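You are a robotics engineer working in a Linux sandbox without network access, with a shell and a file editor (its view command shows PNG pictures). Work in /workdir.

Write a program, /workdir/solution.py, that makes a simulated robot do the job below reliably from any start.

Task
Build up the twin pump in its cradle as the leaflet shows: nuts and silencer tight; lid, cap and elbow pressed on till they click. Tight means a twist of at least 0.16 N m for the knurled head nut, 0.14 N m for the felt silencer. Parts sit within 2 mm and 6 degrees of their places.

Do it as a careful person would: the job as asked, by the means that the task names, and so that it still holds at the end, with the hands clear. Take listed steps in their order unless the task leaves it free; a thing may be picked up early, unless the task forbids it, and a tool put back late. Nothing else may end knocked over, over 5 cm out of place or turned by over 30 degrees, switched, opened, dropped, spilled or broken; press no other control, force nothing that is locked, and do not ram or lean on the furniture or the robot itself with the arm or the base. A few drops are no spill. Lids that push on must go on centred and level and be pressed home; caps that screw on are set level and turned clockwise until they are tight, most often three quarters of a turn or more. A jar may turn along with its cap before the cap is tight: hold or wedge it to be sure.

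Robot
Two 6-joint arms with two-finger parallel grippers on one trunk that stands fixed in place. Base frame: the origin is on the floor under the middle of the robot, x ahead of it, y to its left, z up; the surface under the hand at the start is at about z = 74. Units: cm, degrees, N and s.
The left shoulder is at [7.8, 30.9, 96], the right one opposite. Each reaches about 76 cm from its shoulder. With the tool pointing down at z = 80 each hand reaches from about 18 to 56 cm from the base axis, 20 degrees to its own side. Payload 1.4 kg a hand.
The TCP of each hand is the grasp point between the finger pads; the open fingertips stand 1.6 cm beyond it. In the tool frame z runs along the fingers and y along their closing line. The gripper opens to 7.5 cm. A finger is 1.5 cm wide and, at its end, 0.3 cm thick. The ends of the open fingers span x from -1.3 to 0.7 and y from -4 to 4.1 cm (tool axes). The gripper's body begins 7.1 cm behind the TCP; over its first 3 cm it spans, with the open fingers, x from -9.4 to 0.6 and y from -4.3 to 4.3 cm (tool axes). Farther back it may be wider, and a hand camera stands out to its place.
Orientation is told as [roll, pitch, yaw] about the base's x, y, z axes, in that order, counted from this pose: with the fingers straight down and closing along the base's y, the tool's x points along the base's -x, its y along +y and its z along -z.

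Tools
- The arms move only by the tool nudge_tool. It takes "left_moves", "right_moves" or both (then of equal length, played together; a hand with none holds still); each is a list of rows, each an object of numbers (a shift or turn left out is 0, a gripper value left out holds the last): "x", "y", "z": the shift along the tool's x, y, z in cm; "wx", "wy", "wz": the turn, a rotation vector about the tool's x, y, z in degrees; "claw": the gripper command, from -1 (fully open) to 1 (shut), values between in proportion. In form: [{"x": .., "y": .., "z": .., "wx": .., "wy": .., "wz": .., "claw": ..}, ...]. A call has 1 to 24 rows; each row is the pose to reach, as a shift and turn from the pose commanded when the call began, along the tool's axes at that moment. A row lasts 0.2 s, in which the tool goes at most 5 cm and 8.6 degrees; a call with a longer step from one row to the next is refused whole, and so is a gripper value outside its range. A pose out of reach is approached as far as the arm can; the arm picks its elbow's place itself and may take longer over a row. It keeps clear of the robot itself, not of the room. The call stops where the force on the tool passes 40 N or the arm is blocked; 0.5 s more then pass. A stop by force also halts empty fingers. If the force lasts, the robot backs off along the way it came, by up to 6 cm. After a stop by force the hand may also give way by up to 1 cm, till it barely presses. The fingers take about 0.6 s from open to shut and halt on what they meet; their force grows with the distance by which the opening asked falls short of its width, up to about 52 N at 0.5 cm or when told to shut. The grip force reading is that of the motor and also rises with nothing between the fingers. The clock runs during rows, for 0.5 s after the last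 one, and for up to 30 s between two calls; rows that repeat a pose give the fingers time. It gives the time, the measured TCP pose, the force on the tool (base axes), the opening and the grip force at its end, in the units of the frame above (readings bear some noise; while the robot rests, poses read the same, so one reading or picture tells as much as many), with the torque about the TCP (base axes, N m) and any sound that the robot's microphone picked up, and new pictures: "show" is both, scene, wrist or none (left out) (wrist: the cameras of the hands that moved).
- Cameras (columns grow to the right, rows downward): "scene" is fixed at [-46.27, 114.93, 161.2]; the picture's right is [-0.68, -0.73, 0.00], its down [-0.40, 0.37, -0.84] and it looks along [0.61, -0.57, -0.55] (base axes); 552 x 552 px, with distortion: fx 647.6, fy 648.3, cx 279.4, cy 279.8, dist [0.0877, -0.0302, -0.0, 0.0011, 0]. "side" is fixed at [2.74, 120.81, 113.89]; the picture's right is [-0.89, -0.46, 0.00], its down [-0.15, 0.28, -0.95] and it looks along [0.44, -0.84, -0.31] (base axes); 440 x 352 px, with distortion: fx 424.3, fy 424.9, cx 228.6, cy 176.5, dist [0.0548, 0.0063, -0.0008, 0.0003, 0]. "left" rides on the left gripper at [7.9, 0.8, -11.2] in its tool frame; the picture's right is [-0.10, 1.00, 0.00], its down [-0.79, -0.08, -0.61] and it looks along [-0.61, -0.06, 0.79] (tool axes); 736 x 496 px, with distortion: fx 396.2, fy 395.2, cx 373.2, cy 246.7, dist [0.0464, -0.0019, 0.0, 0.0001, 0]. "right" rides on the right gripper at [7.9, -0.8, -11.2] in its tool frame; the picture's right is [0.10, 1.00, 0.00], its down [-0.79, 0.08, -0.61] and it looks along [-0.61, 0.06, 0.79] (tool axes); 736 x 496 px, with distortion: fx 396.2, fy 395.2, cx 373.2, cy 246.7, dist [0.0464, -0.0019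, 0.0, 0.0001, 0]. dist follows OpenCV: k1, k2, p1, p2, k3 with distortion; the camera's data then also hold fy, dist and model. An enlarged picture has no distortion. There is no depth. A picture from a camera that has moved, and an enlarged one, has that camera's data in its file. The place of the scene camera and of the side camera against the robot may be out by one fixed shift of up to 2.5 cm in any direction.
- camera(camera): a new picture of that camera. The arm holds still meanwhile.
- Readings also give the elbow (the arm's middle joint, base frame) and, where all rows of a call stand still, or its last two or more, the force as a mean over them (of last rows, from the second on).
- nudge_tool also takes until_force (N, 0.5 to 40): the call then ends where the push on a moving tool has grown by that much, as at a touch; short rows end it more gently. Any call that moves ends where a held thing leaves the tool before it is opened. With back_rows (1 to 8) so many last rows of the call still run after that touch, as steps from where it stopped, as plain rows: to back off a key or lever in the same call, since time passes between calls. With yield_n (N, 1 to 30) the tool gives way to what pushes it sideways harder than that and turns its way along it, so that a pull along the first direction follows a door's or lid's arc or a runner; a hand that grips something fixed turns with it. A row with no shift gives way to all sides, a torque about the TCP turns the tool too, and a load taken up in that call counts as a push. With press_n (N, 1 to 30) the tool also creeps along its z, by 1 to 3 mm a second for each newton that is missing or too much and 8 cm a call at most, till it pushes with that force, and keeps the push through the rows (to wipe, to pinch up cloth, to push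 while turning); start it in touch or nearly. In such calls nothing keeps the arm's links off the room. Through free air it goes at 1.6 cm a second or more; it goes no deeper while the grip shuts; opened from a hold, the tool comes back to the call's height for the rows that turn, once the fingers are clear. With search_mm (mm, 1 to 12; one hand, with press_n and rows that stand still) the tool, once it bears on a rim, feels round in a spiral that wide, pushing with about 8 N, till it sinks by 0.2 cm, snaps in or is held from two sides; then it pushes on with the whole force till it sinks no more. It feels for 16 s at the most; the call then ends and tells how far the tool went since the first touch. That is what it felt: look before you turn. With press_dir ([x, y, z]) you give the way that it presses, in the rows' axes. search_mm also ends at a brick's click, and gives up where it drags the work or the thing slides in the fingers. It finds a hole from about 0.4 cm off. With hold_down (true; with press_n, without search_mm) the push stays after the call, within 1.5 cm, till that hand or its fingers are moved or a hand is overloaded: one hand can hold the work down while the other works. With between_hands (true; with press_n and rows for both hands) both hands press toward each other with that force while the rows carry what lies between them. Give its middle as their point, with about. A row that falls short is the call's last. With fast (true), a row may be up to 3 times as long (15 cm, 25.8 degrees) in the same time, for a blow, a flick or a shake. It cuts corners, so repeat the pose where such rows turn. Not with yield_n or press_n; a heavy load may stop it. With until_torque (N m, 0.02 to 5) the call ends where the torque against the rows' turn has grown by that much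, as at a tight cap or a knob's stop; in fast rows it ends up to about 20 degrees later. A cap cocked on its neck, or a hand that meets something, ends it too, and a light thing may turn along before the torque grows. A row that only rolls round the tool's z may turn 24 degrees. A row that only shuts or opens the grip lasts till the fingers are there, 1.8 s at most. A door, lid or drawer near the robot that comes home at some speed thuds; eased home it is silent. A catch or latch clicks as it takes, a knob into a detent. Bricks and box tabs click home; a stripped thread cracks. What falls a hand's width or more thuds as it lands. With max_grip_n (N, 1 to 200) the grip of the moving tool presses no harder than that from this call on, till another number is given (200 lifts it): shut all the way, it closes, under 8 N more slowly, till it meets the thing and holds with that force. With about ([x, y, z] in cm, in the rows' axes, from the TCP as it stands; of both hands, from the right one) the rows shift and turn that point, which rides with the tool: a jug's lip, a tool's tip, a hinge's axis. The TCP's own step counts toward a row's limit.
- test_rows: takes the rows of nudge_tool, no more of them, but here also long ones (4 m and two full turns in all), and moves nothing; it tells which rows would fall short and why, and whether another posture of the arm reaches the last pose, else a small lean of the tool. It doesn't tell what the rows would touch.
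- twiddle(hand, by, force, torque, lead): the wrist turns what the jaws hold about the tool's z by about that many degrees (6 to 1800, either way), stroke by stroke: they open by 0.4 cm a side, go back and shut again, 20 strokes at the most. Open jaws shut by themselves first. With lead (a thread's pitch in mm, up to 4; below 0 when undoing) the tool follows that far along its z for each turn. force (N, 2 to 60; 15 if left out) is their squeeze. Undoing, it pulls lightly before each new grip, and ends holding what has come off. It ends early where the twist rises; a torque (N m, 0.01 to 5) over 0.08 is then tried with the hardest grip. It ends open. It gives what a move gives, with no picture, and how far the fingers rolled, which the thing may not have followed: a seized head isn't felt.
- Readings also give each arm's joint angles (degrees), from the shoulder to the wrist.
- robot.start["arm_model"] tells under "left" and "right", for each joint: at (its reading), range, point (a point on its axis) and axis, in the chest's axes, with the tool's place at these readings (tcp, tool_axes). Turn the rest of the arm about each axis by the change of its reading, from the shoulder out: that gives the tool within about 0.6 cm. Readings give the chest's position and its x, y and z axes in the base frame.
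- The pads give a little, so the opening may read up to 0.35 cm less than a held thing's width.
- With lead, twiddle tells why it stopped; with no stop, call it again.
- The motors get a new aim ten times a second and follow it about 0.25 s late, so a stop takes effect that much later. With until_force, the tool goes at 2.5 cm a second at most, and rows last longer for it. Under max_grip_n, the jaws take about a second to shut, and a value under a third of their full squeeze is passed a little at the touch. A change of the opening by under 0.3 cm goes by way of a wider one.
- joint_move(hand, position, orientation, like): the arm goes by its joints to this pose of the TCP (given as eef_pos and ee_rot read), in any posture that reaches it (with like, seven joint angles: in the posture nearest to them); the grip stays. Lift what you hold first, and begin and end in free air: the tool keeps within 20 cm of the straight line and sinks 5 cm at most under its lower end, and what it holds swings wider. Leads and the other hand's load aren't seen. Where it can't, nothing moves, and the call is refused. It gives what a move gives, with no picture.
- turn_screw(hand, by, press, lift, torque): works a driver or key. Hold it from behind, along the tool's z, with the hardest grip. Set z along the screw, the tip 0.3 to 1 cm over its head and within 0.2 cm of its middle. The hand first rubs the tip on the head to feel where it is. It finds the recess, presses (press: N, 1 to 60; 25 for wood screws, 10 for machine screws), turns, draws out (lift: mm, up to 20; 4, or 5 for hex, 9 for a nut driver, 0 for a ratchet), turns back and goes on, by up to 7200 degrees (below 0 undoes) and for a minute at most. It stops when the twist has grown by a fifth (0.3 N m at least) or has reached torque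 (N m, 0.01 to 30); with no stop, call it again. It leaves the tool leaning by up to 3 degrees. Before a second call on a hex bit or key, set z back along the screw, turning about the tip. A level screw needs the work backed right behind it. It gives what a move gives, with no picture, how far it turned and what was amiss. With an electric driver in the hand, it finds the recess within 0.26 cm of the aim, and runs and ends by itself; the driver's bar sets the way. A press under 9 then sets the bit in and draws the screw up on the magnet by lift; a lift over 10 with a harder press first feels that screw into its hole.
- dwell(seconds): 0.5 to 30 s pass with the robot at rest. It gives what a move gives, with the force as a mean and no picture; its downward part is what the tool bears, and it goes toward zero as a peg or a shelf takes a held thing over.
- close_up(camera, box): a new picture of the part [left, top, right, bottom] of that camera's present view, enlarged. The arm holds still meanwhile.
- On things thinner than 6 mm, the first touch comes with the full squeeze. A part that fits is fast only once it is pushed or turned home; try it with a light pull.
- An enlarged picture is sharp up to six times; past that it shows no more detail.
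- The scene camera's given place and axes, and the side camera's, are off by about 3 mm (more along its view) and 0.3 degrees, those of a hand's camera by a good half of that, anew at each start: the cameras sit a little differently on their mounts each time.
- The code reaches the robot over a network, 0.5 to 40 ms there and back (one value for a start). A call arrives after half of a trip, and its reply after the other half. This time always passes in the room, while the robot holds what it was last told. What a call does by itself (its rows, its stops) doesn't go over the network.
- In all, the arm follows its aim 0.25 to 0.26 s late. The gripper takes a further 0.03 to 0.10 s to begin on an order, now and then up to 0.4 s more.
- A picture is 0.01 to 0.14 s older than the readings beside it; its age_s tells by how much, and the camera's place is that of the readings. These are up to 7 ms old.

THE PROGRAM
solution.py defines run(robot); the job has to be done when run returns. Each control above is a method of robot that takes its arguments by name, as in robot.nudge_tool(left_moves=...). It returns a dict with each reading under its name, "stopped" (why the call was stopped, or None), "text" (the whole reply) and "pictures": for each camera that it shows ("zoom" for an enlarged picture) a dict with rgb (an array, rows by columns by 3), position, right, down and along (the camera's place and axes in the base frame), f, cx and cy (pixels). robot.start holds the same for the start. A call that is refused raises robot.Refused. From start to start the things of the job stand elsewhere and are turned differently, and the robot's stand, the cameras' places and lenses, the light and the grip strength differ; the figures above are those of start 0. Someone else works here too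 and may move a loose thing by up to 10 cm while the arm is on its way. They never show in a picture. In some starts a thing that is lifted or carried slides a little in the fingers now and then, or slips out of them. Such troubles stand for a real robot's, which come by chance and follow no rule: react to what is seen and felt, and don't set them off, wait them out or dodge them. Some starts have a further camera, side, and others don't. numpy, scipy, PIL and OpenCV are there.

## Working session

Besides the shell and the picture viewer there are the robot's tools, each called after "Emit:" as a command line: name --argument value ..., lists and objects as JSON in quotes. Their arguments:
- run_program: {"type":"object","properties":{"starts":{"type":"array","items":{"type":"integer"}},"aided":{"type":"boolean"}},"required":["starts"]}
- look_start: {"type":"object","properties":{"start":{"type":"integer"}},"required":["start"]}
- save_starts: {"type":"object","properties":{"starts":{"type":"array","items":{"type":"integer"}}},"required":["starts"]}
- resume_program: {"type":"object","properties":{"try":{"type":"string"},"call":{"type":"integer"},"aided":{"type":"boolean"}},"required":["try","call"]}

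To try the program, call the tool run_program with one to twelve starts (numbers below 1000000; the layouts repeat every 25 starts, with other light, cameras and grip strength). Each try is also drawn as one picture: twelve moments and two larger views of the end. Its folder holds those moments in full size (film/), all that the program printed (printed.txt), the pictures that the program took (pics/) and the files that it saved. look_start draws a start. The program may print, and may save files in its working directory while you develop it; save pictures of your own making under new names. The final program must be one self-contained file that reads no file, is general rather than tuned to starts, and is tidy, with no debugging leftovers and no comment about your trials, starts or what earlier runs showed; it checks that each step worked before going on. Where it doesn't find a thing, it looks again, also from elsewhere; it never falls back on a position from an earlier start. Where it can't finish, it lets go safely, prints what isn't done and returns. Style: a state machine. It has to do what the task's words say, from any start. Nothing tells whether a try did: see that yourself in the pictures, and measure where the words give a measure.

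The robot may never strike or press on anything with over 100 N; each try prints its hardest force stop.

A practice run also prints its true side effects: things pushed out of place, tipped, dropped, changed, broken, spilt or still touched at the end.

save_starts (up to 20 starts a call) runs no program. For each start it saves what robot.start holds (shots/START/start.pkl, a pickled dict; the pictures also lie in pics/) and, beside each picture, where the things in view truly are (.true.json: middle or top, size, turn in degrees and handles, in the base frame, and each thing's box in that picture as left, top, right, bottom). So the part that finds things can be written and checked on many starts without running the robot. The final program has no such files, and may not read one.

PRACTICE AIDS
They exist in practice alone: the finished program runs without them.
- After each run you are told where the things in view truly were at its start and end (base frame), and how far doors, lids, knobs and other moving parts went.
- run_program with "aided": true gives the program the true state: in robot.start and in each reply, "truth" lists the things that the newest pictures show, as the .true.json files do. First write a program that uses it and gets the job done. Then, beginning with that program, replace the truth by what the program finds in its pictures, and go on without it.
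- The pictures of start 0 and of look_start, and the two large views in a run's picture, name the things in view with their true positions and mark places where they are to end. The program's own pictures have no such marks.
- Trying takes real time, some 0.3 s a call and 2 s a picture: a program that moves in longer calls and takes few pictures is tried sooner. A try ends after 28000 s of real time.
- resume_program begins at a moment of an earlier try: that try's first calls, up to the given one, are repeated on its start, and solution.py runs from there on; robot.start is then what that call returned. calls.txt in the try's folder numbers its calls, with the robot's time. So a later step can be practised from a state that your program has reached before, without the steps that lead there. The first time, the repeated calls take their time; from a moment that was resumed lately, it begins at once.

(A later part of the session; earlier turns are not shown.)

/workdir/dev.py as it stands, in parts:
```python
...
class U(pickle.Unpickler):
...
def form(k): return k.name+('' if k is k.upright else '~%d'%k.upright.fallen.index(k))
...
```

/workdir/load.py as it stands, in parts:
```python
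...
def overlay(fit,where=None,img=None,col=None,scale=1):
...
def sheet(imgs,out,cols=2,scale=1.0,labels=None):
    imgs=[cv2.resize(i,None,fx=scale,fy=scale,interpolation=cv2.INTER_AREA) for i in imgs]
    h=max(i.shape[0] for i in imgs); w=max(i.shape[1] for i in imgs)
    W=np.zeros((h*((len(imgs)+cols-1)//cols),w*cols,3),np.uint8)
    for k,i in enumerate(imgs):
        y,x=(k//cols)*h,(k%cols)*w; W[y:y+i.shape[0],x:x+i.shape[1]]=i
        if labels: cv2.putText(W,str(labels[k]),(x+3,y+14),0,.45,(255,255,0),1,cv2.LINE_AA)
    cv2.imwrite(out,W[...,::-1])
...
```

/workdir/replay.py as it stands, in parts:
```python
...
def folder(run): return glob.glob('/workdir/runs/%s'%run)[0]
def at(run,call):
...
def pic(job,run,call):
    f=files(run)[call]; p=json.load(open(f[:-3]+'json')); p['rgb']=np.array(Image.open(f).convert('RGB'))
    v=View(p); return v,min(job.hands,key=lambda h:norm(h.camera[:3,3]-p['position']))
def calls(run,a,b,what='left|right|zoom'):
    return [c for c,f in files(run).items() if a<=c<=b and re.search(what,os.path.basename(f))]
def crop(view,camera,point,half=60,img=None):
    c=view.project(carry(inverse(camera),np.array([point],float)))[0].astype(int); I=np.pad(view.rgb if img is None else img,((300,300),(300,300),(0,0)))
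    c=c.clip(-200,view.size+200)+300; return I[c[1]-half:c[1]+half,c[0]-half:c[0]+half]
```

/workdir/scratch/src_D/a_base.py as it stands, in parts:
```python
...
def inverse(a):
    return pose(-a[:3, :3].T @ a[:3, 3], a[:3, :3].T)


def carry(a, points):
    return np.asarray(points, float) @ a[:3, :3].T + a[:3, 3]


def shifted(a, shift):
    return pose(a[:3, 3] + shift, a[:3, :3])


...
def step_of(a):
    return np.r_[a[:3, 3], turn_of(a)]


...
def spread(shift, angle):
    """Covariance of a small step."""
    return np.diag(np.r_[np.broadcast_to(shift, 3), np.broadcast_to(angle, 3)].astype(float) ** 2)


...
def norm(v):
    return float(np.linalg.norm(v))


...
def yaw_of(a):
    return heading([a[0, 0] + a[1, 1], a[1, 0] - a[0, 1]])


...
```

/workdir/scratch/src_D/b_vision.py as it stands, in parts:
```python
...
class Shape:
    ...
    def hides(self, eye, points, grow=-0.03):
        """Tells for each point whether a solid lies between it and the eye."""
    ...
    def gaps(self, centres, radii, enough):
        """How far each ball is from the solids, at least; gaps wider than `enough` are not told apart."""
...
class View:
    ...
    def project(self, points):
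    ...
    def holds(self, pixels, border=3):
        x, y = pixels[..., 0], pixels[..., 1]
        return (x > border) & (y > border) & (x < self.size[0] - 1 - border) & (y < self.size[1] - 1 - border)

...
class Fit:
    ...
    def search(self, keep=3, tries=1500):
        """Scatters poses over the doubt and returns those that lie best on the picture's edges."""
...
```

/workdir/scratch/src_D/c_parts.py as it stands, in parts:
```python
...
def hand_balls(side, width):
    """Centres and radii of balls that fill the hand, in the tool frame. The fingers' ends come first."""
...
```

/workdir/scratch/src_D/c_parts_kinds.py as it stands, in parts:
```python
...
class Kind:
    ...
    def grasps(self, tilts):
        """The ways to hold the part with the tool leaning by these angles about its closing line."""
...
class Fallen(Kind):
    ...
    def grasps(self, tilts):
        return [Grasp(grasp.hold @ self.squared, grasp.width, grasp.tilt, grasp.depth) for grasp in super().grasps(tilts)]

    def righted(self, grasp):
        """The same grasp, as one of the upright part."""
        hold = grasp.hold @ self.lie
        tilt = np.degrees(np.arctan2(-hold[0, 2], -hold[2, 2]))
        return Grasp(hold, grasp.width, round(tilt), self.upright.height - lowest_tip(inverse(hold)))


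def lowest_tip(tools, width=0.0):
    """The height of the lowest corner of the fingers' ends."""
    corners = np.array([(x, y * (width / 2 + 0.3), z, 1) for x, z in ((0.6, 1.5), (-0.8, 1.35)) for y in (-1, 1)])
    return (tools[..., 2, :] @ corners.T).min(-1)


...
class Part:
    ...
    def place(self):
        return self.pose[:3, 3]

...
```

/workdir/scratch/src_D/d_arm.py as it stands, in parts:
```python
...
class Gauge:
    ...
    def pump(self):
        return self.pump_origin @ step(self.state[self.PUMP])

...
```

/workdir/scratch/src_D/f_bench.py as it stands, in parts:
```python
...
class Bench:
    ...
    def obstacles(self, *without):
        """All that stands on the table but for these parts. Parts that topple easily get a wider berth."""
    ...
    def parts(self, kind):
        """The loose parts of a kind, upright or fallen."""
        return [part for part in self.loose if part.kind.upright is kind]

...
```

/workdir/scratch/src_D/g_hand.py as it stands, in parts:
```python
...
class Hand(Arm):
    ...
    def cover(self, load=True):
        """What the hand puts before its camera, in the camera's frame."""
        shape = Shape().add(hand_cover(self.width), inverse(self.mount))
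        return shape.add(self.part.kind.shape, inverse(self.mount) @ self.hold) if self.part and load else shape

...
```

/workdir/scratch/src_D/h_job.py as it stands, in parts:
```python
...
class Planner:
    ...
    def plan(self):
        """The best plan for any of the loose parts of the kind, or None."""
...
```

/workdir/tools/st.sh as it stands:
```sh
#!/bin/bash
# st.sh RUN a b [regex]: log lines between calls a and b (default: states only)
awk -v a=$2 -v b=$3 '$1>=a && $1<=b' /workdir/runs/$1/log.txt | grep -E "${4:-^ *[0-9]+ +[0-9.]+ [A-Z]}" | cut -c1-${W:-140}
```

```bash
cd /workdir && W=150 tools/st.sh 034_start195 113 165 . | grep -v "fit pump" | head -70; W=150 tools/st.sh 034_start195 165 363 "APPROACH|TROUBLE|SET_|FITTED|CHECK"; cat tools/mont.py
```

```text
 113  174.0    fit capacitor 0.92 176 [ 0.05  0.02  0.02 -0.01 -0.04  0.01]
 113  174.0    seated True [6.02 0.05 7.95] 0.04
 113  174.0 FITTED capacitor [ 6.02  0.05  7.95  0.02 -0.04 45.01]
 113  174.0 CHOOSE lid  cpu 18
 113  174.0 APPROACH lid left lid at [33.  -7.6] tilt 10 cost 1.2 -> seat cpu 18
 114  175.1    grip 5.50 -> 5.53 0.10
 116  178.1    scan 19 sure 19 []
 117  178.1    fit lid 0.99 92 [-0.05 -0.37  0.23 -0.42  0.01  0.31]
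 117  178.1 TAKE lid  cpu 19
 119  180.4    fit lid 0.97 91 [-0.02  0.05 -0.   -0.09 -0.33  0.12]
 121  182.5    settle True [-0.03  0.03 -0.03  0.19 -0.13 -0.21]
 122  183.2    settle True [-0.02 -0.02 -0.02  0.2  -0.23 -0.24]
 123  184.2    grip 4.50 -> 4.55 0.10
 124  185.1    grip 0.00 -> 3.91 58.80
 126  187.2    fit lid 0.97 66 [ 0.1  -0.01  0.07 -0.29 -1.12 -0.04]
 126  187.2    hold [ 0.1  -0.01  0.07 -0.29 -1.12 -0.04]
 126  187.2 BRING lid  cpu 19
 128  191.4    fit lid 0.92 66 [ 0.07 -0.01  0.09 -0.12 -0.22  0.05]
 128  191.4    hold [ 0.07 -0.01  0.09 -0.12 -0.22  0.05]
 128  191.4 INSERT lid  cpu 20
 130  193.0    settle True [-0.01  0.02  0.03  0.25 -0.6  -0.09]
 132  194.9    settle True [-0.01 -0.02  0.06 -0.06 -0.16  0.02]
 133  194.9    fit lid 0.90 67 [ 0.06 -0.    0.11 -0.13 -0.92  0.02]
 133  194.9    hold [ 0.06 -0.    0.11 -0.13 -0.92  0.02]
 133  194.9    settle True [-0.   -0.04  0.07 -0.02  0.39 -0.  ]
 134  195.8    sink 0.25 0.18 [-4.61 -0.12 10.8  -0.22 -0.32 -0.31] [ 0.1 -0.1  1.4] 0
 135  196.6    sink 0.25 0.53 [-4.5   0.01 10.28  0.04  0.09  0.05] [-4.3  1.9  0.2] 0
 136  197.3    sink 0.25 0.05 [-4.47 -0.04 10.23  0.04 -0.01  0.03] [-2.8  0.9  2.3] 0
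 137  198.1    sink 0.25 0.04 [-4.47 -0.05 10.19  0.04 -0.01  0.02] [-4.1  0.8  3. ] 0
 138  198.8    sink 0.29 0.03 [-4.46 -0.06 10.16  0.14  0.08  0.02] [-5.   1.7  4.8] 0
 139  199.7    bear [-0. -0. -5.] [-4.48 -0.05 10.18  0.08  0.17  0.  ] [-2.1  1.2  4.6] 0
 140  200.7    bear [-0. -0. -7.] [-4.49 -0.1  10.16  0.1   0.16 -0.04] [ 0.7 -0.8  6.3] 0
 141  201.6    bear [-0. -0. -9.] [-4.51 -0.11 10.12  0.09  0.16 -0.04] [-0.4  0.5  6.9] 0
 142  202.6    bear [ -0.  -0. -11.] [-4.52 -0.05 10.07  0.07  0.16 -0.01] [1.2 0.1 9.7] 0
 143  203.5    bear [ -0.  -0. -13.] [-4.53 -0.03 10.02  0.05  0.26 -0.01] [ 0.  -0.4 11.1] 0
 144  204.4    bear [ -0.  -0. -15.] [-4.53 -0.06 10.04  0.05  0.26  0.07] [ 2.5 -1.2 14.3] 0
 145  205.4    bear [ -0.  -0. -17.] [-4.55 -0.08 10.01  0.16  0.25  0.05] [-0.6  1.4 15.9] 0
 146  206.3    bear [ -0.  -0. -19.] [-4.55 -0.13  9.99  0.05  0.26 -0.06] [ 5.   0.2 19.2] 0
 147  207.3    bear [0. 0. 0.] [-4.44  0.   10.22 -0.08 -0.03  0.23] [-2.3  1.4 -0.6] 0
 149  209.2    settle True [-0.07 -0.03 -0.02  0.21  0.41  0.15]
 151  210.9    settle True [ 0.02  0.04  0.04 -0.04 -0.02 -0.05]
 152  210.9    fit lid 0.92 67 [ 0.06 -0.    0.11 -0.1  -1.05 -0.01]
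 152  210.9    hold [ 0.06 -0.    0.11 -0.1  -1.05 -0.01]
 152  210.9    settle True [ 0.01 -0.01  0.01 -0.09  0.06 -0.12]
 153  211.8    sink 0.25 0.31 [-4.6   0.04 10.73  0.2   0.33  0.14] [-3.1  0.7  1.3] 0
 154  212.5    sink 0.25 0.23 [-4.54 -0.01 10.5   0.2   0.43  0.03] [-0.6  0.1  1. ] 0
 155  213.3    sink 0.25 0.19 [-4.53 -0.05 10.31  0.2   0.53  0.01] [-1.5  1.6  1.4] 0
 156  214.0    sink 0.25 0.08 [-4.46  0.   10.23  0.2   0.53  0.04] [-4.6  2.4  2.6] 0
 157  214.8    sink 0.25 0.02 [-4.47 -0.03 10.21  0.2   0.52  0.02] [-2.8 -0.2  4.5] 0
 158  215.5    sink 0.25 0.02 [-4.46 -0.01 10.18  0.2   0.52  0.03] [-2.3  1.7  4.9] 0
 159  216.4    bear [-0. -0. -5.] [-4.46  0.03 10.22  0.27  0.5   0.07] [0.3 0.5 3.3] 0
 160  217.4    bear [-0. -0. -7.] [-4.45  0.02 10.18  0.26  0.5   0.14] [-0.4 -0.5  5.4] 0
 161  218.3    bear [-0. -0. -9.] [-4.49  0.01 10.13  0.24  0.6   0.12] [-5.   1.3  6.2] 0
 162  219.3    bear [ -0.  -0. -11.] [-4.51  0.03 10.11  0.23  0.6   0.13] [ 0.6 -0.6  7.9] 0
 163  220.2    bear [ -0.  -0. -13.] [-4.52  0.02 10.07  0.21  0.61  0.11] [ 3.1 -1.1 11.6] 0
 164  221.2    bear [ -0.  -0. -15.] [-4.52  0.05 10.03  0.2   0.71  0.13] [-0.2  0.7 12.6] 0
 165  222.1    bear [ -0.  -0. -17.] [-4.51  0.09  9.99  0.2   0.7   0.25] [ 2.1 -1.  17.2] 0
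 214  263.4 TROUBLE insert
 309  344.2 TROUBLE insert
 313  349.8 SET_DOWN lid  cpu 22
 327  366.4 APPROACH lid left lid at [33.4  5. ] tilt 20 cost 1.4 -> seat cpu 23
 361  398.0 CHECK lid  cpu 25
 363  399.4 FITTED lid [-4.5   0.   10.13  0.07 -0.75  0.32]
 363  399.4 APPROACH cap left cap at [50.9 65.3] tilt 20 cost 2.8 -> seat cpu 26
#!/usr/bin/env python3
"""mont.py out cols [scale] files..."""
import sys
from PIL import Image, ImageDraw
out=sys.argv[1]; cols=int(sys.argv[2]); a=sys.argv[3:]
sc=1.0
try: sc=float(a[0]); a=a[1:]
except: pass
ims=[Image.open(f).convert('RGB') for f in a]
ims=[i.resize((int(i.width*sc),int(i.height*sc)),Image.LANCZOS) for i in ims]
w=max(i.width for i in ims);h=max(i.height for i in ims)
W=Image.new('RGB',(w*cols,h*((len(ims)+cols-1)//cols)))
for k,i in enumerate(ims):
    W.paste(i,((k%cols)*w,(k//cols)*h)); ImageDraw.Draw(W).text(((k%cols)*w+3,(k//cols)*h+3),a[k].split('/')[-1],fill=(255,255,0))
W.save(out)
```

```bash
cd /workdir && cat > scratch/clk.py <<'E'
import re,glob,sys
for f in sorted(glob.glob('/workdir/runs/%s*/log.txt'%sys.argv[1])):
    n=0; ap=''; prev=''; hold=''
    for l in open(f):
        if 'APPROACH' in l: ap=' '.join(l.split()[3:-2])
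        if '  hold' in l: hold=l.split('hold')[1].strip()
        m=re.search(r'(sink|bear) .*\] (\d+)$',l)
        if m and 'bear [0. 0. 0.]' not in l:
            if int(m[2])>n and re.search(sys.argv[2],ap): print(f.split('/')[3][-3:],re.sub(r' at \[.*?\]| cost.*','',ap),'|',re.sub(r' +',' ',l.strip()),'| hold',re.sub(r' +',' ',hold))
            n=max(n,int(m[2]))
E
./py scratch/clk.py 034 lid;./py scratch/clk.py 034 "cap ";./py scratch/clk.py 034 elbow;  W=150 tools/st.sh 034_start195 340 361 "sink|bear|hold"
```

```text
186 lid left lid tilt 10 | 209 287.9 bear [ -0. -0. -11.] [-4.54 0.01 10. 0.07 0.44 0.39] [-2.6 -0.5 8.2] 1 | hold [ 0.06 0.01 0.07 -0.02 -0.76 -0.15]
187 lid left lid tilt 10 | 173 241.3 bear [ -0. -0. -11.] [-4.52 0.16 10. 0.84 0.73 0.01] [-1. -0.5 10.6] 1 | hold [-0. 0.04 0.09 0.91 -0.13 0.23]
188 lid left lid tilt 10 | 202 268.1 bear [ -0. -0. -13.] [-4.54 -0.02 9.98 0.14 0.59 -0.14] [-1.6 0.4 10.3] 1 | hold [ 0.01 0. 0.03 -0.11 -0.86 -0.15]
189 lid left lid tilt 10 | 177 270.1 bear [ -0. -0. -11.] [-4.6 -0.08 10.08 0.18 -0.28 0.14] [ 4.2 0.2 12.3] 1 | hold [ 0.06 -0. 0.07 -0.16 -0.95 -0.02]
191 lid left lid tilt 10 | 151 221.8 bear [ -0. -0. -15.] [-4.55 0.01 9.95 -0.22 0.55 0.09] [ 0.9 0.4 14.2] 1 | hold [ 0.07 0.01 0.08 -0.03 -0.9 -0.06]
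192 lid right lid tilt 20 | 144 201.1 bear [ -0. -0. -13.] [-4.61 0.27 9.93 0.07 0.49 0.42] [ 0.5 -1.7 12. ] 1 | hold [ 0.06 0.02 0.03 0.21 -1.2 -0.22]
193 lid left lid tilt 10 | 172 256.4 bear [ -0. -0. -11.] [-4.54 -0.15 10.02 0.02 0.11 -0.63] [ 3.2 0.4 11.1] 1 | hold [ 0.04 0. 0.04 -0.05 -0.69 -0.1 ]
194 lid left lid tilt 10 | 173 248.1 bear [ -0. -0. -11.] [-4.51 0.1 9.98 0.18 0.37 0.27] [-4. 1.6 9.2] 1 | hold [ 0.03 0.01 0.07 0.03 -0.82 -0.16]
195 lid left lid tilt 20 | 358 393.8 bear [ -0. -0. -13.] [-4.59 0.08 9.98 0.33 0.75 0.23] [-3.1 -0.4 9.2] 1 | hold [ 0.01 -0. -0. -0.11 -1.34 -0.01]
196 lid left lid tilt 10 | 172 245.2 bear [ -0. -0. -13.] [-4.51 0.09 10. 0.02 0.2 0.21] [-1.7 0. 11.2] 1 | hold [ 0.06 0. 0.07 -0.1 -0.98 -0.11]
197 lid left lid tilt 10 | 176 253.9 bear [ -0. -0. -13.] [-4.55 -0.06 10.02 0.12 0.69 0.01] [ 0.1 1.7 11.2] 1 | hold [ 0.02 0.01 0. 0.04 -0.94 -0.29]
198 lid left lid tilt 20 | 208 270.4 bear [ -0. -0. -13.] [-4.73 -0.12 9.88 -0.02 1.14 -0.05] [ 0.2 0.6 10.7] 1 | hold [ 0.04 -0. 0.14 -0.21 -1.38 -0.05]
186 cap left cap tilt 20 | 251 326.4 bear [ -0. -0. -13.] [ 5.95 0.04 13.24 0.21 1.47 -0.13] [-5.9 0.8 9.7] 2 | hold [ 0.06 -0. 0.01 -0.1 -0.44 -0. ]
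187 cap left cap tilt 10 | 237 307.1 bear [ -0. -0. -13.] [ 6.03 0.08 13.29 0.28 0.85 0.09] [-3.5 1. 11.2] 2 | hold [ 0.02 0. -0.02 0.2 -0.18 -0.03]
188 cap left cap tilt 0 | 242 307.2 bear [ -0. -0. -11.] [ 5.92 0.11 13.29 0.28 0.46 89.65] [ 0.2 -0.2 10.8] 2 | hold [-0.02 -0. -0.01 0.11 -0.23 0.04]
189 cap left cap tilt 20 | 216 307.4 bear [ -0. -0. -11.] [ 5.94 -0.01 13.36 0.19 0.36 0.23] [ 2.2 -0.2 10.7] 2 | hold [ 0.05 -0. 0.04 -0.02 -0.43 0.01]
191 cap left cap tilt 0 | 191 259.0 bear [ -0. -0. -13.] [ 5.99 0.1 13.26 0.26 -0.08 0.01] [-6.3 0.8 10.3] 2 | hold [ 0.05 0. -0.03 0.04 -0.37 -0.01]
192 cap right cap tilt 0 | 188 241.7 bear [-0. -0. -9.] [ 5.92 0.05 13.31 0.21 0.75 -90.28] [-5.4 -0.4 6.4] 2 | hold [ 0.05 0.02 -0.01 0.07 -0.39 -0.01]
193 cap left cap tilt 0 | 239 321.2 bear [ -0. -0. -13.] [ 6.06 -0.05 13.24 0.33 0.86 0.07] [-1.1 0.7 11.1] 2 | hold [ 0.03 0. -0.05 0.05 -0.33 0.01]
194 cap left cap tilt 0 | 247 321.9 bear [ -0. -0. -13.] [ 6.02 0.2 13.26 0.21 1.44 90.39] [ 0.6 -0.9 11.7] 2 | hold [ 0.05 0.01 0.02 0.15 -0.36 0.02]
195 cap left cap tilt 20 | 408 441.6 bear [ -0. -0. -11.] [ 6.07 0.15 13.25 0.43 0.54 0.29] [-6. 0.7 7. ] 2 | hold [ 0.03 0. 0.12 0.06 -0.32 0. ]
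196 cap left cap tilt 20 | 213 284.3 bear [ -0. -0. -13.] [ 5.92 0.15 13.32 -0.01 0.95 0.07] [-2.1 0.2 10.8] 2 | hold [ 0.04 -0. 0.01 0.47 -0.42 0.01]
197 cap left cap tilt 0 | 217 295.2 bear [ -0. -0. -13.] [ 6.12 0.09 13.26 0.09 0.79 0.04] [-0.6 0. 11.6] 2 | hold [ 0.07 0.01 0.02 0.24 -0.19 0.01]
198 cap left cap tilt 0 | 254 314.8 bear [ -0. -0. -13.] [ 5.97 -0.37 13.19 0.75 0.58 -89.74] [-2.6 1.6 12.4] 2 | hold [ 0.03 0.01 -0.02 0.45 -0.41 -0.02]
186 elbow left elbow tilt 0 | 1502 1872.9 sink 0.25 0.28 [ 0. -7.13 16.73 -0.05 1.23 -0.28] [-2.6 2.8 -0.9] 3 | hold [ 0.07 -0.01 0.06 -0.78 -0.57 -0.94]
187 elbow left elbow tilt 30 | 1418 1816.9 sink 0.47 0.16 [ 0.07 -7.07 16.74 0.45 0.44 0.7 ] [-3.9 -0.2 3.4] 3 | hold [ 0.13 -0.03 0.09 0.93 -3.38 -0.83]
188 elbow left elbow tilt 0 | 1435 1897.3 sink 0.41 0.08 [ 0.07 -7.16 16.76 -0.31 0.36 0.31] [ 8.3 -2.8 1. ] 3 | hold [ 0.02 0.03 0. -0.14 0.59 -0.76]
189 elbow left elbow tilt 0 | 1365 1750.8 sink 0.39 0.10 [ 0.05 -7.22 16.73 0.05 -0.01 0.47] [7.1 0.1 4.7] 3 | hold [ 0.05 0.02 0.05 0.11 -0.12 -1.12]
192 elbow right elbow tilt 0 | 1425 1770.0 sink 0.25 0.43 [-0.09 -7.19 16.71 0.48 1.54 0.32] [ 2.9 -0.9 1.4] 3 | hold [-0.05 0.01 0.03 -0. 0.28 0.63]
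193 elbow left elbow~3 tilt 40 | 2170 2720.4 sink 0.52 0.19 [-0.01 -7.18 16.75 -0.15 0.82 -0.13] [-3.1 0.3 4.3] 3 | hold [ 0.01 0.05 -0.08 0.39 -0.49 -0.06]
194 elbow left elbow tilt 10 | 1576 2011.2 sink 0.25 0.32 [ 0.07 -7.01 16.77 0.42 1.01 0.16] [-7.6 2.1 -3.7] 3 | hold [ 0.08 -0.03 0.05 0.43 -1.26 0.24]
195 elbow left elbow tilt 10 | 1546 1962.1 sink 0.25 0.35 [-0.05 -7.33 16.7 -0.41 1.09 -0.55] [-10.4 5. -3. ] 3 | hold [ 0.05 -0.11 0.01 -1.35 -0.41 -0.62]
196 elbow left elbow tilt 10 | 1536 1920.2 sink 0.44 0.19 [ 0.07 -7. 16.68 0.68 0.73 -0.05] [-3.5 1. 2.9] 3 | hold [-0. -0.02 0.04 0.44 1.27 -0.5 ]
197 elbow left elbow tilt 0 | 1359 1709.1 sink 0.26 0.11 [ 0.08 -7.04 16.58 -0.42 0.44 0.56] [-2.7 0.5 3.9] 3 | hold [-0.01 -0.07 0.01 -0.36 -0.53 0.67]
198 elbow left elbow tilt 10 | 1515 1892.3 sink 0.25 0.29 [-0.01 -7.02 16.74 0.89 0.77 0.34] [ 2.3 -0.5 1.8] 3 | hold [ 0.04 -0.03 0.04 0.49 0.94 -0.05]
 341  378.5    hold [ 0.08 -0.01 -0.05 -0.28 -1.55 -0.04]
 343  381.8    hold [ 0.01 -0.01  0.   -0.14 -0.84  0.03]
 348  385.2    hold [ 0.01 -0.   -0.   -0.11 -1.34 -0.01]
 349  386.1    sink 0.25 0.25 [-4.54 -0.07 10.73 -0.   -0.39 -0.31] [-1.8  1.   2.2] 0
 350  386.9    sink 0.25 0.39 [-4.56 -0.04 10.35  0.21  0.1   0.06] [-3.2  1.5  1.5] 0
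 351  387.6    sink 0.25 0.10 [-4.45  0.01 10.25  0.11  0.    0.19] [-1.4  0.3  2.6] 0
 352  388.4    sink 0.25 0.04 [-4.46 -0.05 10.21  0.21 -0.    0.17] [-4.3  1.6  3.6] 0
 353  389.1    sink 0.25 0.03 [-4.45 -0.14 10.18  0.32  0.39  0.07] [-7.3  2.9  4.3] 0
 354  390.0    bear [-0. -0. -5.] [-4.47  0.08 10.19  0.26  0.47  0.31] [-0.7 -0.1  4.2] 0
 355  391.0    bear [-0. -0. -7.] [-4.49  0.07 10.16  0.3   0.56  0.23] [ 1.  -0.2  6.8] 0
 356  391.9    bear [-0. -0. -9.] [-4.54  0.07 10.11  0.31  0.66  0.22] [-1.4 -0.2  7.5] 0
 357  392.9    bear [ -0.  -0. -11.] [-4.54  0.1  10.06  0.33  0.55  0.23] [ 5.5 -2.4 10.3] 0
 358  393.8    bear [ -0.  -0. -13.] [-4.59  0.08  9.98  0.33  0.75  0.23] [-3.1 -0.4  9.2] 1
 359  394.8    bear [0. 0. 0.] [-4.49  0.02 10.15  0.32  0.27  0.18] [ 0.1 -0.6  0.4] 1
```

```bash
cd /workdir && W=150 tools/st.sh 034_start193 1729 1850 . | grep -v "fit pump\|settle True" | head -120
```

```text
1729 2156.2    fit nut 0.87 115 [-0.05 -0.01  0.11 -0.19  0.27  0.  ]
1729 2156.2    seated True [-3.42 -6.04 17.41] 0.33
1729 2156.2 FITTED nut [-3.42 -6.04 17.41 -0.33  0.05 45.  ]
1729 2156.2 CHOOSE elbow  cpu 198
1731 2162.4    regain False [ 0.09  0.44 -0.48  0.4   0.67  0.45]
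1732 2163.3    grip 7.50 -> 7.49 0.10
1734 2168.3    scan 3 sure 2 [('nut', [39.0, 64.0])]
1736 2171.1    scan 3 sure 2 [('nut', [39.0, 64.0])]
1738 2177.6    grip 7.50 -> 7.48 0.00
1740 2180.7    scan 3 sure 2 [('nut', [39.0, 64.0])]
1742 2183.7    scan 4 sure 2 [('nut', [39.0, 64.0]), ('elbow~0', [36.0, 41.0])]
1742 2183.7 APPROACH elbow left elbow~0 at [35.8 40.6] tilt -35 cost 9.6 -> [45.5 44.3] cpu 211
1743 2194.8    grip 4.40 -> 4.37 0.10
1746 2201.6    scan 4 sure 3 [('nut', [39.0, 64.0])]
1746 2201.6 CHOOSE elbow  cpu 212
1746 2201.6 APPROACH elbow left elbow at [36.6 40.8] tilt -25 cost 2.0 -> [35.5 46.3] cpu 214
1748 2205.8    scan 4 sure 3 [('nut', [39.0, 64.0]), ('elbow~0', [36.0, 41.0])]
1748 2205.8 CHOOSE elbow  cpu 215
1748 2205.8 APPROACH elbow left elbow~0 at [36.  40.7] tilt -35 cost 9.5 -> [45.5 44.3] cpu 226
1750 2218.8    scan 4 sure 3 [('nut', [39.0, 64.0]), ('elbow~0', [36.0, 41.0])]
1751 2218.8    fit elbow~0 0.68 235 [-0.08 -0.12 -0.01 -1.14 -2.33  2.07]
1751 2218.8 TAKE elbow  cpu 228
1753 2221.9    fit elbow~0 0.70 234 [-0.15  0.03 -0.02 -1.3   2.29  0.93]
1758 2226.2    settle False [-0.09 -0.03 -0.12 -0.65 -0.01 -0.17]
1759 2227.1    grip 3.40 -> 3.38 0.10
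1760 2228.1    grip 0.00 -> 2.59 49.80
1762 2230.0    fit elbow~0 0.73 112 [ 0.09 -0.09  0.1  -0.04  1.21 -0.92]
1762 2230.0    fit elbow~0 0.71 120 [ 0.08 -0.1   0.23 -0.19  1.36 -0.9 ]
1762 2230.0    hold [ 0.09 -0.09  0.1  -0.04  1.21 -0.92]
1762 2230.0 STAND_UP elbow  cpu 228
1764 2235.3    scan 3 sure 2 [('nut', [39.0, 64.0])]
1764 2235.3    fit elbow 0.73 101 [ 0.09 -0.09 -0.09 -0.34 -2.45 -0.02]
1764 2235.3    fit elbow 0.67 128 [ 0.5  -0.12 -0.03 -0.18  2.1   0.06]
1764 2235.3    hold [ 0.09 -0.09 -0.09 -0.34 -2.45 -0.02]
1764 2235.3 TROUBLE stand_up
1764 2235.3 RECOVER elbow  cpu 229
1765 2236.8    bear [0. 0. 0.] [  5.14  18.03   8.24  -0.92   3.91 179.54] [ 0.1  0.3 -1.4] 2
1766 2237.7    bear [0. 0. 0.] [ 22.05 -51.67  99.98] [-1.2  1.6  0.4] 0
1767 2238.6    grip 7.50 -> 7.49 0.10
1767 2238.6 STAND_UP elbow  cpu 229
1769 2239.6    scan 3 sure 2 [('nut', [39.0, 64.0])]
1769 2239.6    fit elbow 0.66 101 [-0.01 -0.1  -0.14 -0.86  0.89 -0.12]
1769 2239.6    fit elbow 0.66 130 [ 0.49 -0.13 -0.02 -0.19  2.31  0.12]
1769 2239.6    hold [-0.01 -0.1  -0.14 -0.86  0.89 -0.12]
1772 2243.2    sink 0.31 0.26 [  9.    17.68  -0.01  -0.14   0.19 179.22] [-3.5 -0.8  2.8] 2
1773 2243.9    sink 0.15 0.03 [  9.1   17.74  -0.04   0.01  -0.11 179.18] [-3.8 -1.4  4.1] 2
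1774 2244.7    sink 0.15 -0.00 [  9.12  17.74  -0.04   0.01  -0.21 179.19] [-3.3 -1.1  3.8] 2
1775 2245.6    bear [-0. -0. -2.] [  9.04  17.8   -0.07   0.06  -0.06 179.17] [-0.3 -0.1  4. ] 2
1776 2246.5    bear [0. 0. 0.] [  9.12  17.76  -0.02   0.08  -0.11 179.18] [-2.1 -0.6  0.1] 2
1777 2247.7    grip 3.05 -> 3.03 0.10
1778 2248.8    grip 3.70 -> 3.71 0.00
1779 2249.7    grip 4.40 -> 4.41 0.20
1780 2251.4 CHOOSE elbow  cpu 230
1780 2251.4 APPROACH elbow left elbow at [45.7 44.2] tilt 0 cost 1.0 -> seat cpu 230
1781 2252.6    grip 3.06 -> 3.01 0.10
1783 2256.4    scan 4 sure 3 [('nut', [39.0, 64.0])]
1784 2256.4    fit elbow 0.33 170 [-0.14 -0.43  0.02 -0.03  0.1  -0.53]
1784 2256.4    see False [45.67 44.17 74.  ] 179.76 tips [45.88 44.39 83.78]
1785 2260.4    grip 7.50 -> 7.44 0.00
1787 2262.6    scan 4 sure 3 [('nut', [39.0, 64.0]), ('elbow~1', [46.0, 45.0])]
1787 2262.6 CHOOSE elbow  cpu 234
1787 2262.6 APPROACH elbow left elbow~1 at [46.  45.4] tilt 15 cost 4.9 -> seat cpu 235
1788 2265.7    grip 3.06 -> 2.99 0.10
1790 2267.8    scan 4 sure 3 [('nut', [39.0, 64.0]), ('elbow~1', [46.0, 45.0])]
1791 2267.8    fit elbow~1 0.71 141 [-0.04 -0.16 -0.01 -0.91  1.37 -5.91]
1791 2267.8 TAKE elbow  cpu 237
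1793 2271.0    fit elbow~1 0.69 134 [ 0.03 -0.    0.04 -2.53  4.35 -0.76]
1801 2277.5    settle False [-0.31 -0.04 -0.27  0.33  0.6  -0.2 ]
1802 2278.3    sink 0.27 0.07 [46.32 45.92 75.53] [-5.5 -3.1  1.4] 2
1803 2279.0    grip 2.06 -> 2.02 0.00
1804 2279.9    grip 0.00 -> 1.49 49.70
1806 2282.1    fit elbow~1 0.62 90 [-0.01 -0.07  0.02 -1.14  0.7   0.7 ]
1806 2282.1    fit elbow~1 0.62 85 [-0.02 -0.08  0.02 -1.48  0.85  0.73]
1806 2282.1    hold [-0.01 -0.07  0.02 -1.14  0.7   0.7 ]
1806 2282.1 BRING elbow  cpu 238
1809 2290.3    fit elbow 0.65 92 [-0.05 -0.01  0.01  0.67  0.64 -0.68]
1809 2290.3    fit elbow 0.62 97 [-0.04 -0.11 -0.    0.56  0.57 -0.79]
1809 2290.3    hold [-0.05 -0.01  0.01  0.67  0.64 -0.68]
1809 2290.3 INSERT elbow  cpu 238
1811 2291.7    fit elbow 0.62 88 [-0.06  0.01  0.02  1.05  0.69 -0.26]
1811 2291.7    fit elbow 0.61 99 [ 0.09  0.71  0.03  1.08 -1.12  0.39]
1811 2291.7    hold [-0.06  0.01  0.02  1.05  0.69 -0.26]
1812 2292.8    sink 0.25 0.31 [-0.02 -7.24 17.61  0.28  0.57  0.21] [0.8 0.8 1.3] 2
1813 2293.5    sink 0.25 0.14 [ 0.01 -7.14 17.47  0.4   0.48  0.12] [-3.8 -2.5  0.9] 2
1814 2294.5    sink 0.25 0.20 [ 0.04 -7.23 17.28 -0.08  0.44 -0.26] [1.9 1.2 2.5] 2
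1815 2295.2    sink 0.25 0.03 [-0.01 -7.32 17.25 -0.08  0.43 -0.52] [-4.8 -1.5  3.3] 2
1816 2295.9    sink 0.25 0.01 [ 0.02 -7.4  17.24 -0.45  0.43 -0.59] [-5.1 -1.   2.3] 2
1817 2296.9    bear [-0. -0. -5.] [-0.05 -7.26 17.18 -0.11  0.44 -0.73] [-4.5 -3.   0.9] 2
1818 2297.8    bear [-0. -0. -7.] [-0.01 -7.27 17.13  0.09  0.29 -0.75] [2.7 0.9 6.3] 2
1819 2298.7    bear [-0. -0. -9.] [-0.01 -7.17 17.03  0.17  0.23 -0.83] [-1.4 -0.3  7.1] 2
1820 2299.7    bear [ -0.  -0. -11.] [-0.04 -7.17 16.99  0.29  0.43 -1.01] [-1.3 -1.4  8.5] 2
1821 2300.6    bear [ -0.  -0. -13.] [-0.02 -7.24 16.95  0.4   0.33 -1.09] [-1.5 -0.8 10.9] 2
1822 2301.5    bear [ -0.  -0. -15.] [-0.03 -7.24 16.9   0.51  0.47 -1.14] [-0.3  1.  14.7] 2
1823 2302.4    bear [ -0.  -0. -17.] [ 0.01 -7.06 16.89  0.51  0.5  -0.89] [-1.9 -1.3 14.6] 2
1824 2303.4    bear [ -0.  -0. -19.] [-0.07 -7.06 16.81  0.72  0.64 -1.17] [-3.4 -2.5 15.2] 2
1825 2304.3    bear [0. 0. 0.] [-0.   -7.45 17.31 -0.29  0.25 -1.19] [-0.1  1.3 -0.8] 2
1829 2307.7    settle False [ 0.23 -0.03  0.1   0.04 -1.06  0.14]
1836 2312.3    fit elbow 0.62 90 [-0.06 -0.02  0.03  1.06  0.69 -0.28]
1836 2312.3    fit elbow 0.61 98 [ 0.1   0.76  0.02  1.09 -1.13  0.29]
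1836 2312.3    hold [-0.06 -0.02  0.03  1.06  0.69 -0.28]
1840 2315.6    sink 0.25 0.41 [-0.03 -7.25 17.37  0.21  0.51 -0.47] [-3.5 -2.7 -0.4] 2
1841 2316.3    sink 0.25 0.06 [ 0.06 -7.31 17.31  0.28  0.19 -0.72] [-0.7  0.7  1.5] 2
1842 2317.0    sink 0.25 0.06 [ 0.09 -7.4  17.25 -0.45  0.26 -0.91] [-7.9 -3.4 -1.2] 2
1843 2317.8    sink 0.25 -0.00 [ 0.16 -7.53 17.25 -0.75 -0.03 -1.21] [-3.6 -1.6  2.3] 2
1844 2318.7    bear [-0. -0. -5.] [ 0.12 -7.47 17.21 -0.49  0.14 -1.07] [-1.2 -0.7  2.6] 2
1845 2319.6    bear [-0. -0. -7.] [ 0.09 -7.38 17.12 -0.19  0.14 -1.08] [-3.5 -0.7  3.5] 2
1846 2320.6    bear [-0. -0. -9.] [ 0.08 -7.43 17.08 -0.09  0.12 -1.25] [-1.5 -0.7  5.4] 2
1847 2321.5    bear [ -0.  -0. -11.] [ 0.1  -7.31 17.01  0.31  0.06 -1.34] [-2.1 -1.2  7. ] 2
1848 2322.4    bear [ -0.  -0. -13.] [ 0.08 -7.28 16.97  0.52  0.16 -1.44] [-4.1 -3.9  9.1] 2
1849 2323.3    bear [ -0.  -0. -15.] [ 0.14 -7.16 16.93  0.59 -0.09 -1.33] [-1.8 -1.5 12.5] 2
1850 2324.3    bear [ -0.  -0. -17.] [ 0.11 -7.15 16.88  0.67 -0.16 -1.51] [-1.2 -1.7 13.1] 2
```

```bash
cd /workdir; ls runs; find . -type f | wc -l; diff -rq src scratch/src_D; cat > scratch/e1.py <<'E'
from replay import *
run='034_start193'
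ck=sorted(int(os.path.basename(f)[:-4]) for f in glob.glob(folder(run)+'/ck/*.pkl'))
last=None
for c in ck:
    if c>1750: break
    j=U(open('%s/ck/%d.pkl'%(folder(run),c),'rb')).load(); e=[(form(p.kind),p.place[:2].round(0).tolist(),p.belief) for p in j.bench.parts(ELBOW)]
    if e!=last: print(c,j.state,j.steps[0].kind.name,e,[round(yaw_of(p.pose)) for p in j.bench.parts(ELBOW)])
    last=e
E
./py scratch/e1.py; grep APPROACH runs/034_start193/log.txt | head -34 | cut -c1-130
```

```text
033_start175
033_start176
033_start177
033_start178
033_start179
033_start180
033_start181
033_start182
033_start183
033_start184
033_start185
033_start190
034_start186
034_start187
034_start188
034_start189
034_start191
034_start192
034_start193
034_start194
034_start195
034_start196
034_start197
034_start198
6209
0 prepare capacitor [] []
1742 approach elbow [('elbow~0', [36.0, 41.0], 1)] [-86]
1746 approach elbow [('elbow', [37.0, 41.0], 2)] [-93]
1748 approach elbow [('elbow~0', [36.0, 41.0], 3)] [-92]
  94  183.4 APPROACH capacitor left capacitor at [41.  43.5] tilt 0 cost 0.0 -> seat cpu 22
 138  224.3 APPROACH lid left lid at [33.3  4.3] tilt 10 cost 1.2 -> seat cpu 24
 177  261.7 APPROACH cap left cap at [18.9 44.1] tilt -15 cost 1.9 -> [19.5 54.4] cpu 27
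 205  291.2 APPROACH cap left cap at [19.6 54.6] tilt 0 cost 1.1 -> seat cpu 29
 244  326.1 APPROACH sleeve left sleeve at [29.1 52.3] tilt 0 cost 1.8 -> seat cpu 31
 287  365.1 APPROACH sleeve left sleeve at [60.8 33.5] tilt 20 cost 3.4 -> seat cpu 33
 334  408.2 APPROACH valve plate right valve plate at [ 27.2 -20.1] tilt -5 cost 0.9 -> [33.5 -9.6] cpu 37
 365  444.6 APPROACH valve plate left valve plate at [33.5 -9.5] tilt 0 cost 0.5 -> seat cpu 39
 416  497.5 APPROACH valve plate left valve plate at [56.7 47.8] tilt 15 cost -0.2 -> drag [-2.9  0.8] dip 0.6 cpu 43
 440  524.0 APPROACH valve plate left valve plate at [54.  49.1] tilt 0 cost 1.1 -> seat cpu 44
 444  527.0 APPROACH valve plate left valve plate at [55.3 49.1] tilt 15 cost -0.3 -> drag [-2.9  0.8] dip 0.6 cpu 47
 468  551.1 APPROACH valve plate left valve plate at [51.8 49.3] tilt 0 cost 0.6 -> seat cpu 49
 512  594.6 APPROACH reed valve left reed valve at [45.3 12.4] tilt 0 cost 1.0 -> seat cpu 51
 563  643.7 APPROACH reed valve left reed valve at [49.5 34.6] tilt 0 cost 1.9 -> seat cpu 53
 600  677.6 APPROACH gasket left gasket at [34.4 68.3] tilt 0 cost 3.0 -> seat cpu 55
 650  722.9 APPROACH gasket right gasket at [ 51.4 -15.4] tilt 5 cost 3.6 -> [37.5 -3.6] cpu 58
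 680  757.8 APPROACH gasket left gasket at [37.5 -3.6] tilt 0 cost 1.9 -> seat cpu 60
 719  799.6 APPROACH black head left black head at [65.8 70.3] tilt 50 cost 14.5 -> drag [ -6.5 -11.3] dip 0.3 cpu 66
 747  831.1 APPROACH black head left black head at [64.2 69.1] tilt 50 cost 14.4 -> drag [ -3.4 -12.6] dip 0.3 cpu 73
 751  839.5 APPROACH black head left black head at [65.  69.8] tilt 50 cost 14.4 -> drag [ -6.5 -11.3] dip 0.3 cpu 79
 780  871.4 APPROACH black head left black head at [63.1 68.2] tilt 50 cost 13.9 -> drag [ -3.4 -12.6] dip 0.3 cpu 86
 783  877.2 APPROACH black head left black head at [63.6 68.7] tilt 50 cost 14.0 -> drag [ -3.4 -12.6] dip 0.3 cpu 90
 813  908.5 APPROACH black head left black head at [61.2 66.3] tilt 50 cost 13.7 -> drag [ -0. -13.] dip 0.6 cpu 95
 817  913.8 APPROACH black head left black head at [61.6 67.1] tilt 50 cost 14.1 -> drag [ -0. -13.] dip 0.6 cpu 99
 843  942.6 APPROACH black head left black head at [60.2 63.5] tilt 45 cost 2.6 -> drag [ -6.5 -11.3] dip 0.6 cpu 103
 863  964.5 APPROACH black head left black head at [60.3 63.7] tilt 40 cost 2.9 -> drag [ -6.5 -11.3] dip 0.6 cpu 106
 904 1008.6 APPROACH black head left black head at [53.9 53. ] tilt 20 cost 0.9 -> seat cpu 109
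 944 1046.4 APPROACH silver head right silver head at [18.7 -0.9] tilt -15 cost 1.6 -> [27.5  2.3] cpu 112
 973 1078.9 APPROACH silver head left silver head at [21.5  0.2] tilt -15 cost 0.9 -> [25.5  4.3] cpu 114
1002 1115.8 APPROACH silver head left silver head at [25.4  4.6] tilt 0 cost 0.2 -> seat cpu 116
1046 1153.3 APPROACH nut left nut at [39.2 49.1] tilt 0 cost 0.9 -> seat cpu 119
1173 1352.2 APPROACH nut left nut at [23.8 -6.7] tilt 0 cost 2.1 -> seat cpu 125
1286 1540.8 APPROACH nut left nut at [54.1 64.8] tilt 30 cost 2.1 -> seat cpu 133
1411 1736.2 APPROACH nut right nut at [ 45.1 -19.4] tilt 5 cost 3.1 -> [31.5 -3.7] cpu 144
```

```bash
cd /workdir && cat > scratch/e2.py <<'E'
from replay import *
run=sys.argv[1]; P0=np.array([float(sys.argv[2]),float(sys.argv[3]),75]); a,b=int(sys.argv[4]),int(sys.argv[5]); ims=[];labs=[]
for c in calls(run,a,b,'left|right'):
    j=at(run,c); v,h=pic(j,run,c); s=carry(inverse(h.camera),P0[None])
    if s[0,2]>3 and v.holds(v.project(s),10)[0] and norm(s)<50 and not h.cover().hides(np.zeros(3),s,.3)[0]:
        ims.append(crop(v,h.camera,P0,60)); labs.append(str(c))
k=np.unique(np.linspace(0,len(ims)-1,10).astype(int)); print(labs)
sheet([ims[i] for i in k],'tmp.png',5,2,[labs[i] for i in k])
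E
./py scratch/e2.py 034_start193 36 41 30 1750
```

```text
['40', '42', '51', '75', '154', '246', '261', '386', '443', '486', '527', '620', '698', '1018', '1063', '1307', '1470', '1539', '1633', '1742', '1746', '1748', '1750']
```

View /workdir/tmp.png

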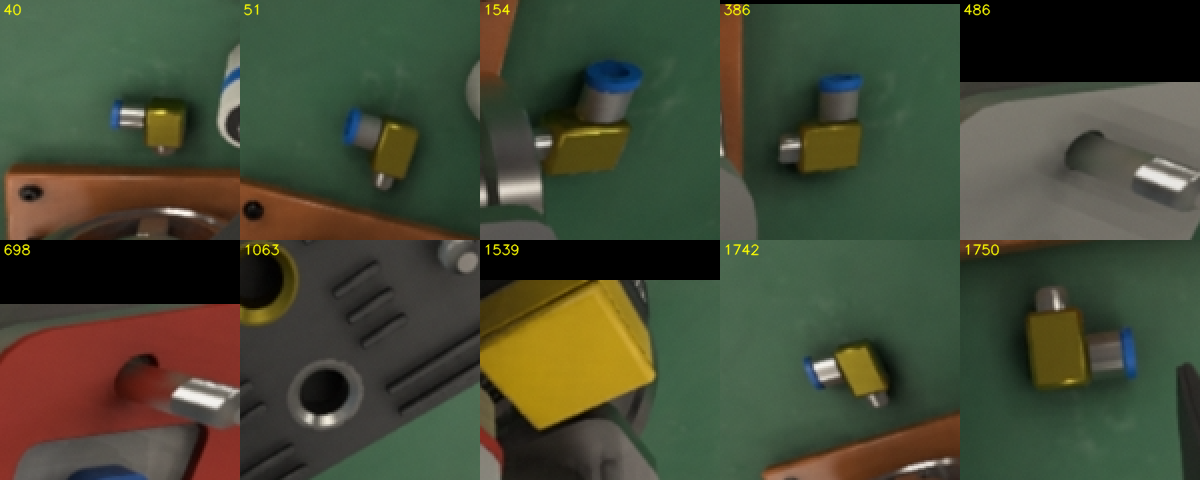

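```bash
cd /workdir && cat > scratch/e3.py <<'E'
from replay import *
run='034_start193'; ims=[]
for c in (1809,1470):
    j=at(run,c); h=j.fitter; print(h.part.kind.name,'tilt',h.grasp.tilt,'lowest tip over foot',lowest_tip(inverse(h.hold)),'tool in part',step_of(inverse(h.hold)).round(1))
    seat=j.plan.target; T=j.bench.gauge.pump@seat@inverse(h.hold); C,R=hand_balls(h.side,h.width)
    for dz in (0,.3,.6,.9):
        g=j.bench.obstacles().gaps(carry(shifted(T,dz*UP),C),R,1.2); print(dz,g.min().round(2),C[g.argmin()].round(1))
for c in (1811,1836,1476,1490):
    j=at(run,c); v,h=pic(j,run,c); h=j.fitter
    f=Fit(v,h.part.kind.shape,inverse(h.mount)@h.hold,spread(.1,1.5),h.cover(False)).run(2,300); ims.append(overlay(f))
sheet(ims,'tmp.png',2,0.9)
for k in ELBOW.fallen:
    print(form(k),[(g.tilt,k.righted(g).tilt,round(ELBOW.height-k.righted(g).depth,2)) for g in k.grasps([-40,-25,-10,0,15,30,40,50]) if abs(k.righted(g).tilt)<=60])
E
./py scratch/e3.py
```

```text
elbow tilt 55 lowest tip over foot 1.4556268710097586 tool in part [  0.    0.9   2.8  93.2  93.7 -49. ]
0 -0.04 [  8.6   0.9 -12.2]
0.3 0.26 [  8.6   0.9 -12.2]
0.6 0.56 [  8.6   0.9 -12.2]
0.9 0.86 [  8.6   0.9 -12.2]
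nut tilt 40 lowest tip over foot 0.04428355598109057 tool in part [ -0.3  -0.    1.6  -0.4 137.2  -0.7]
0 -0.08 [0.5 1.2 1.3]
0.3 0.22 [0.5 1.2 1.3]
0.6 0.52 [0.5 1.2 1.3]
0.9 0.77 [0.5 1.2 1.3]
elbow~0 [(-40, 50, np.float64(1.14)), (30, -60, np.float64(0.93)), (40, -50, np.float64(1.08)), (50, -40, np.float64(1.27))]
elbow~1 [(-40, 0, np.float64(1.41)), (-25, 15, np.float64(1.05)), (-10, 30, np.float64(0.93)), (-10, -50, np.float64(0.99)), (0, 40, np.float64(0.99)), (0, -40, np.float64(0.98)), (15, 55, np.float64(1.21)), (15, -25, np.float64(1.09)), (30, -10, np.float64(1.31)), (40, 0, np.float64(1.41)), (50, 10, np.float64(1.4))]
elbow~2 [(-40, 50, np.float64(1.14)), (30, -60, np.float64(0.93)), (40, -50, np.float64(1.08)), (50, -40, np.float64(1.27))]
elbow~3 [(-40, 0, np.float64(1.41)), (-25, 15, np.float64(1.05)), (-10, 30, np.float64(0.93)), (-10, -50, np.float64(0.99)), (0, 40, np.float64(0.99)), (0, -40, np.float64(0.98)), (15, 55, np.float64(1.21)), (15, -25, np.float64(1.09)), (30, -10, np.float64(1.31)), (40, 0, np.float64(1.41)), (50, 10, np.float64(1.4))]
elbow~4 [(-40, 50, np.float64(0.92)), (30, -60, np.float64(0.71)), (40, -50, np.float64(0.86)), (50, -40, np.float64(1.05))]
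```

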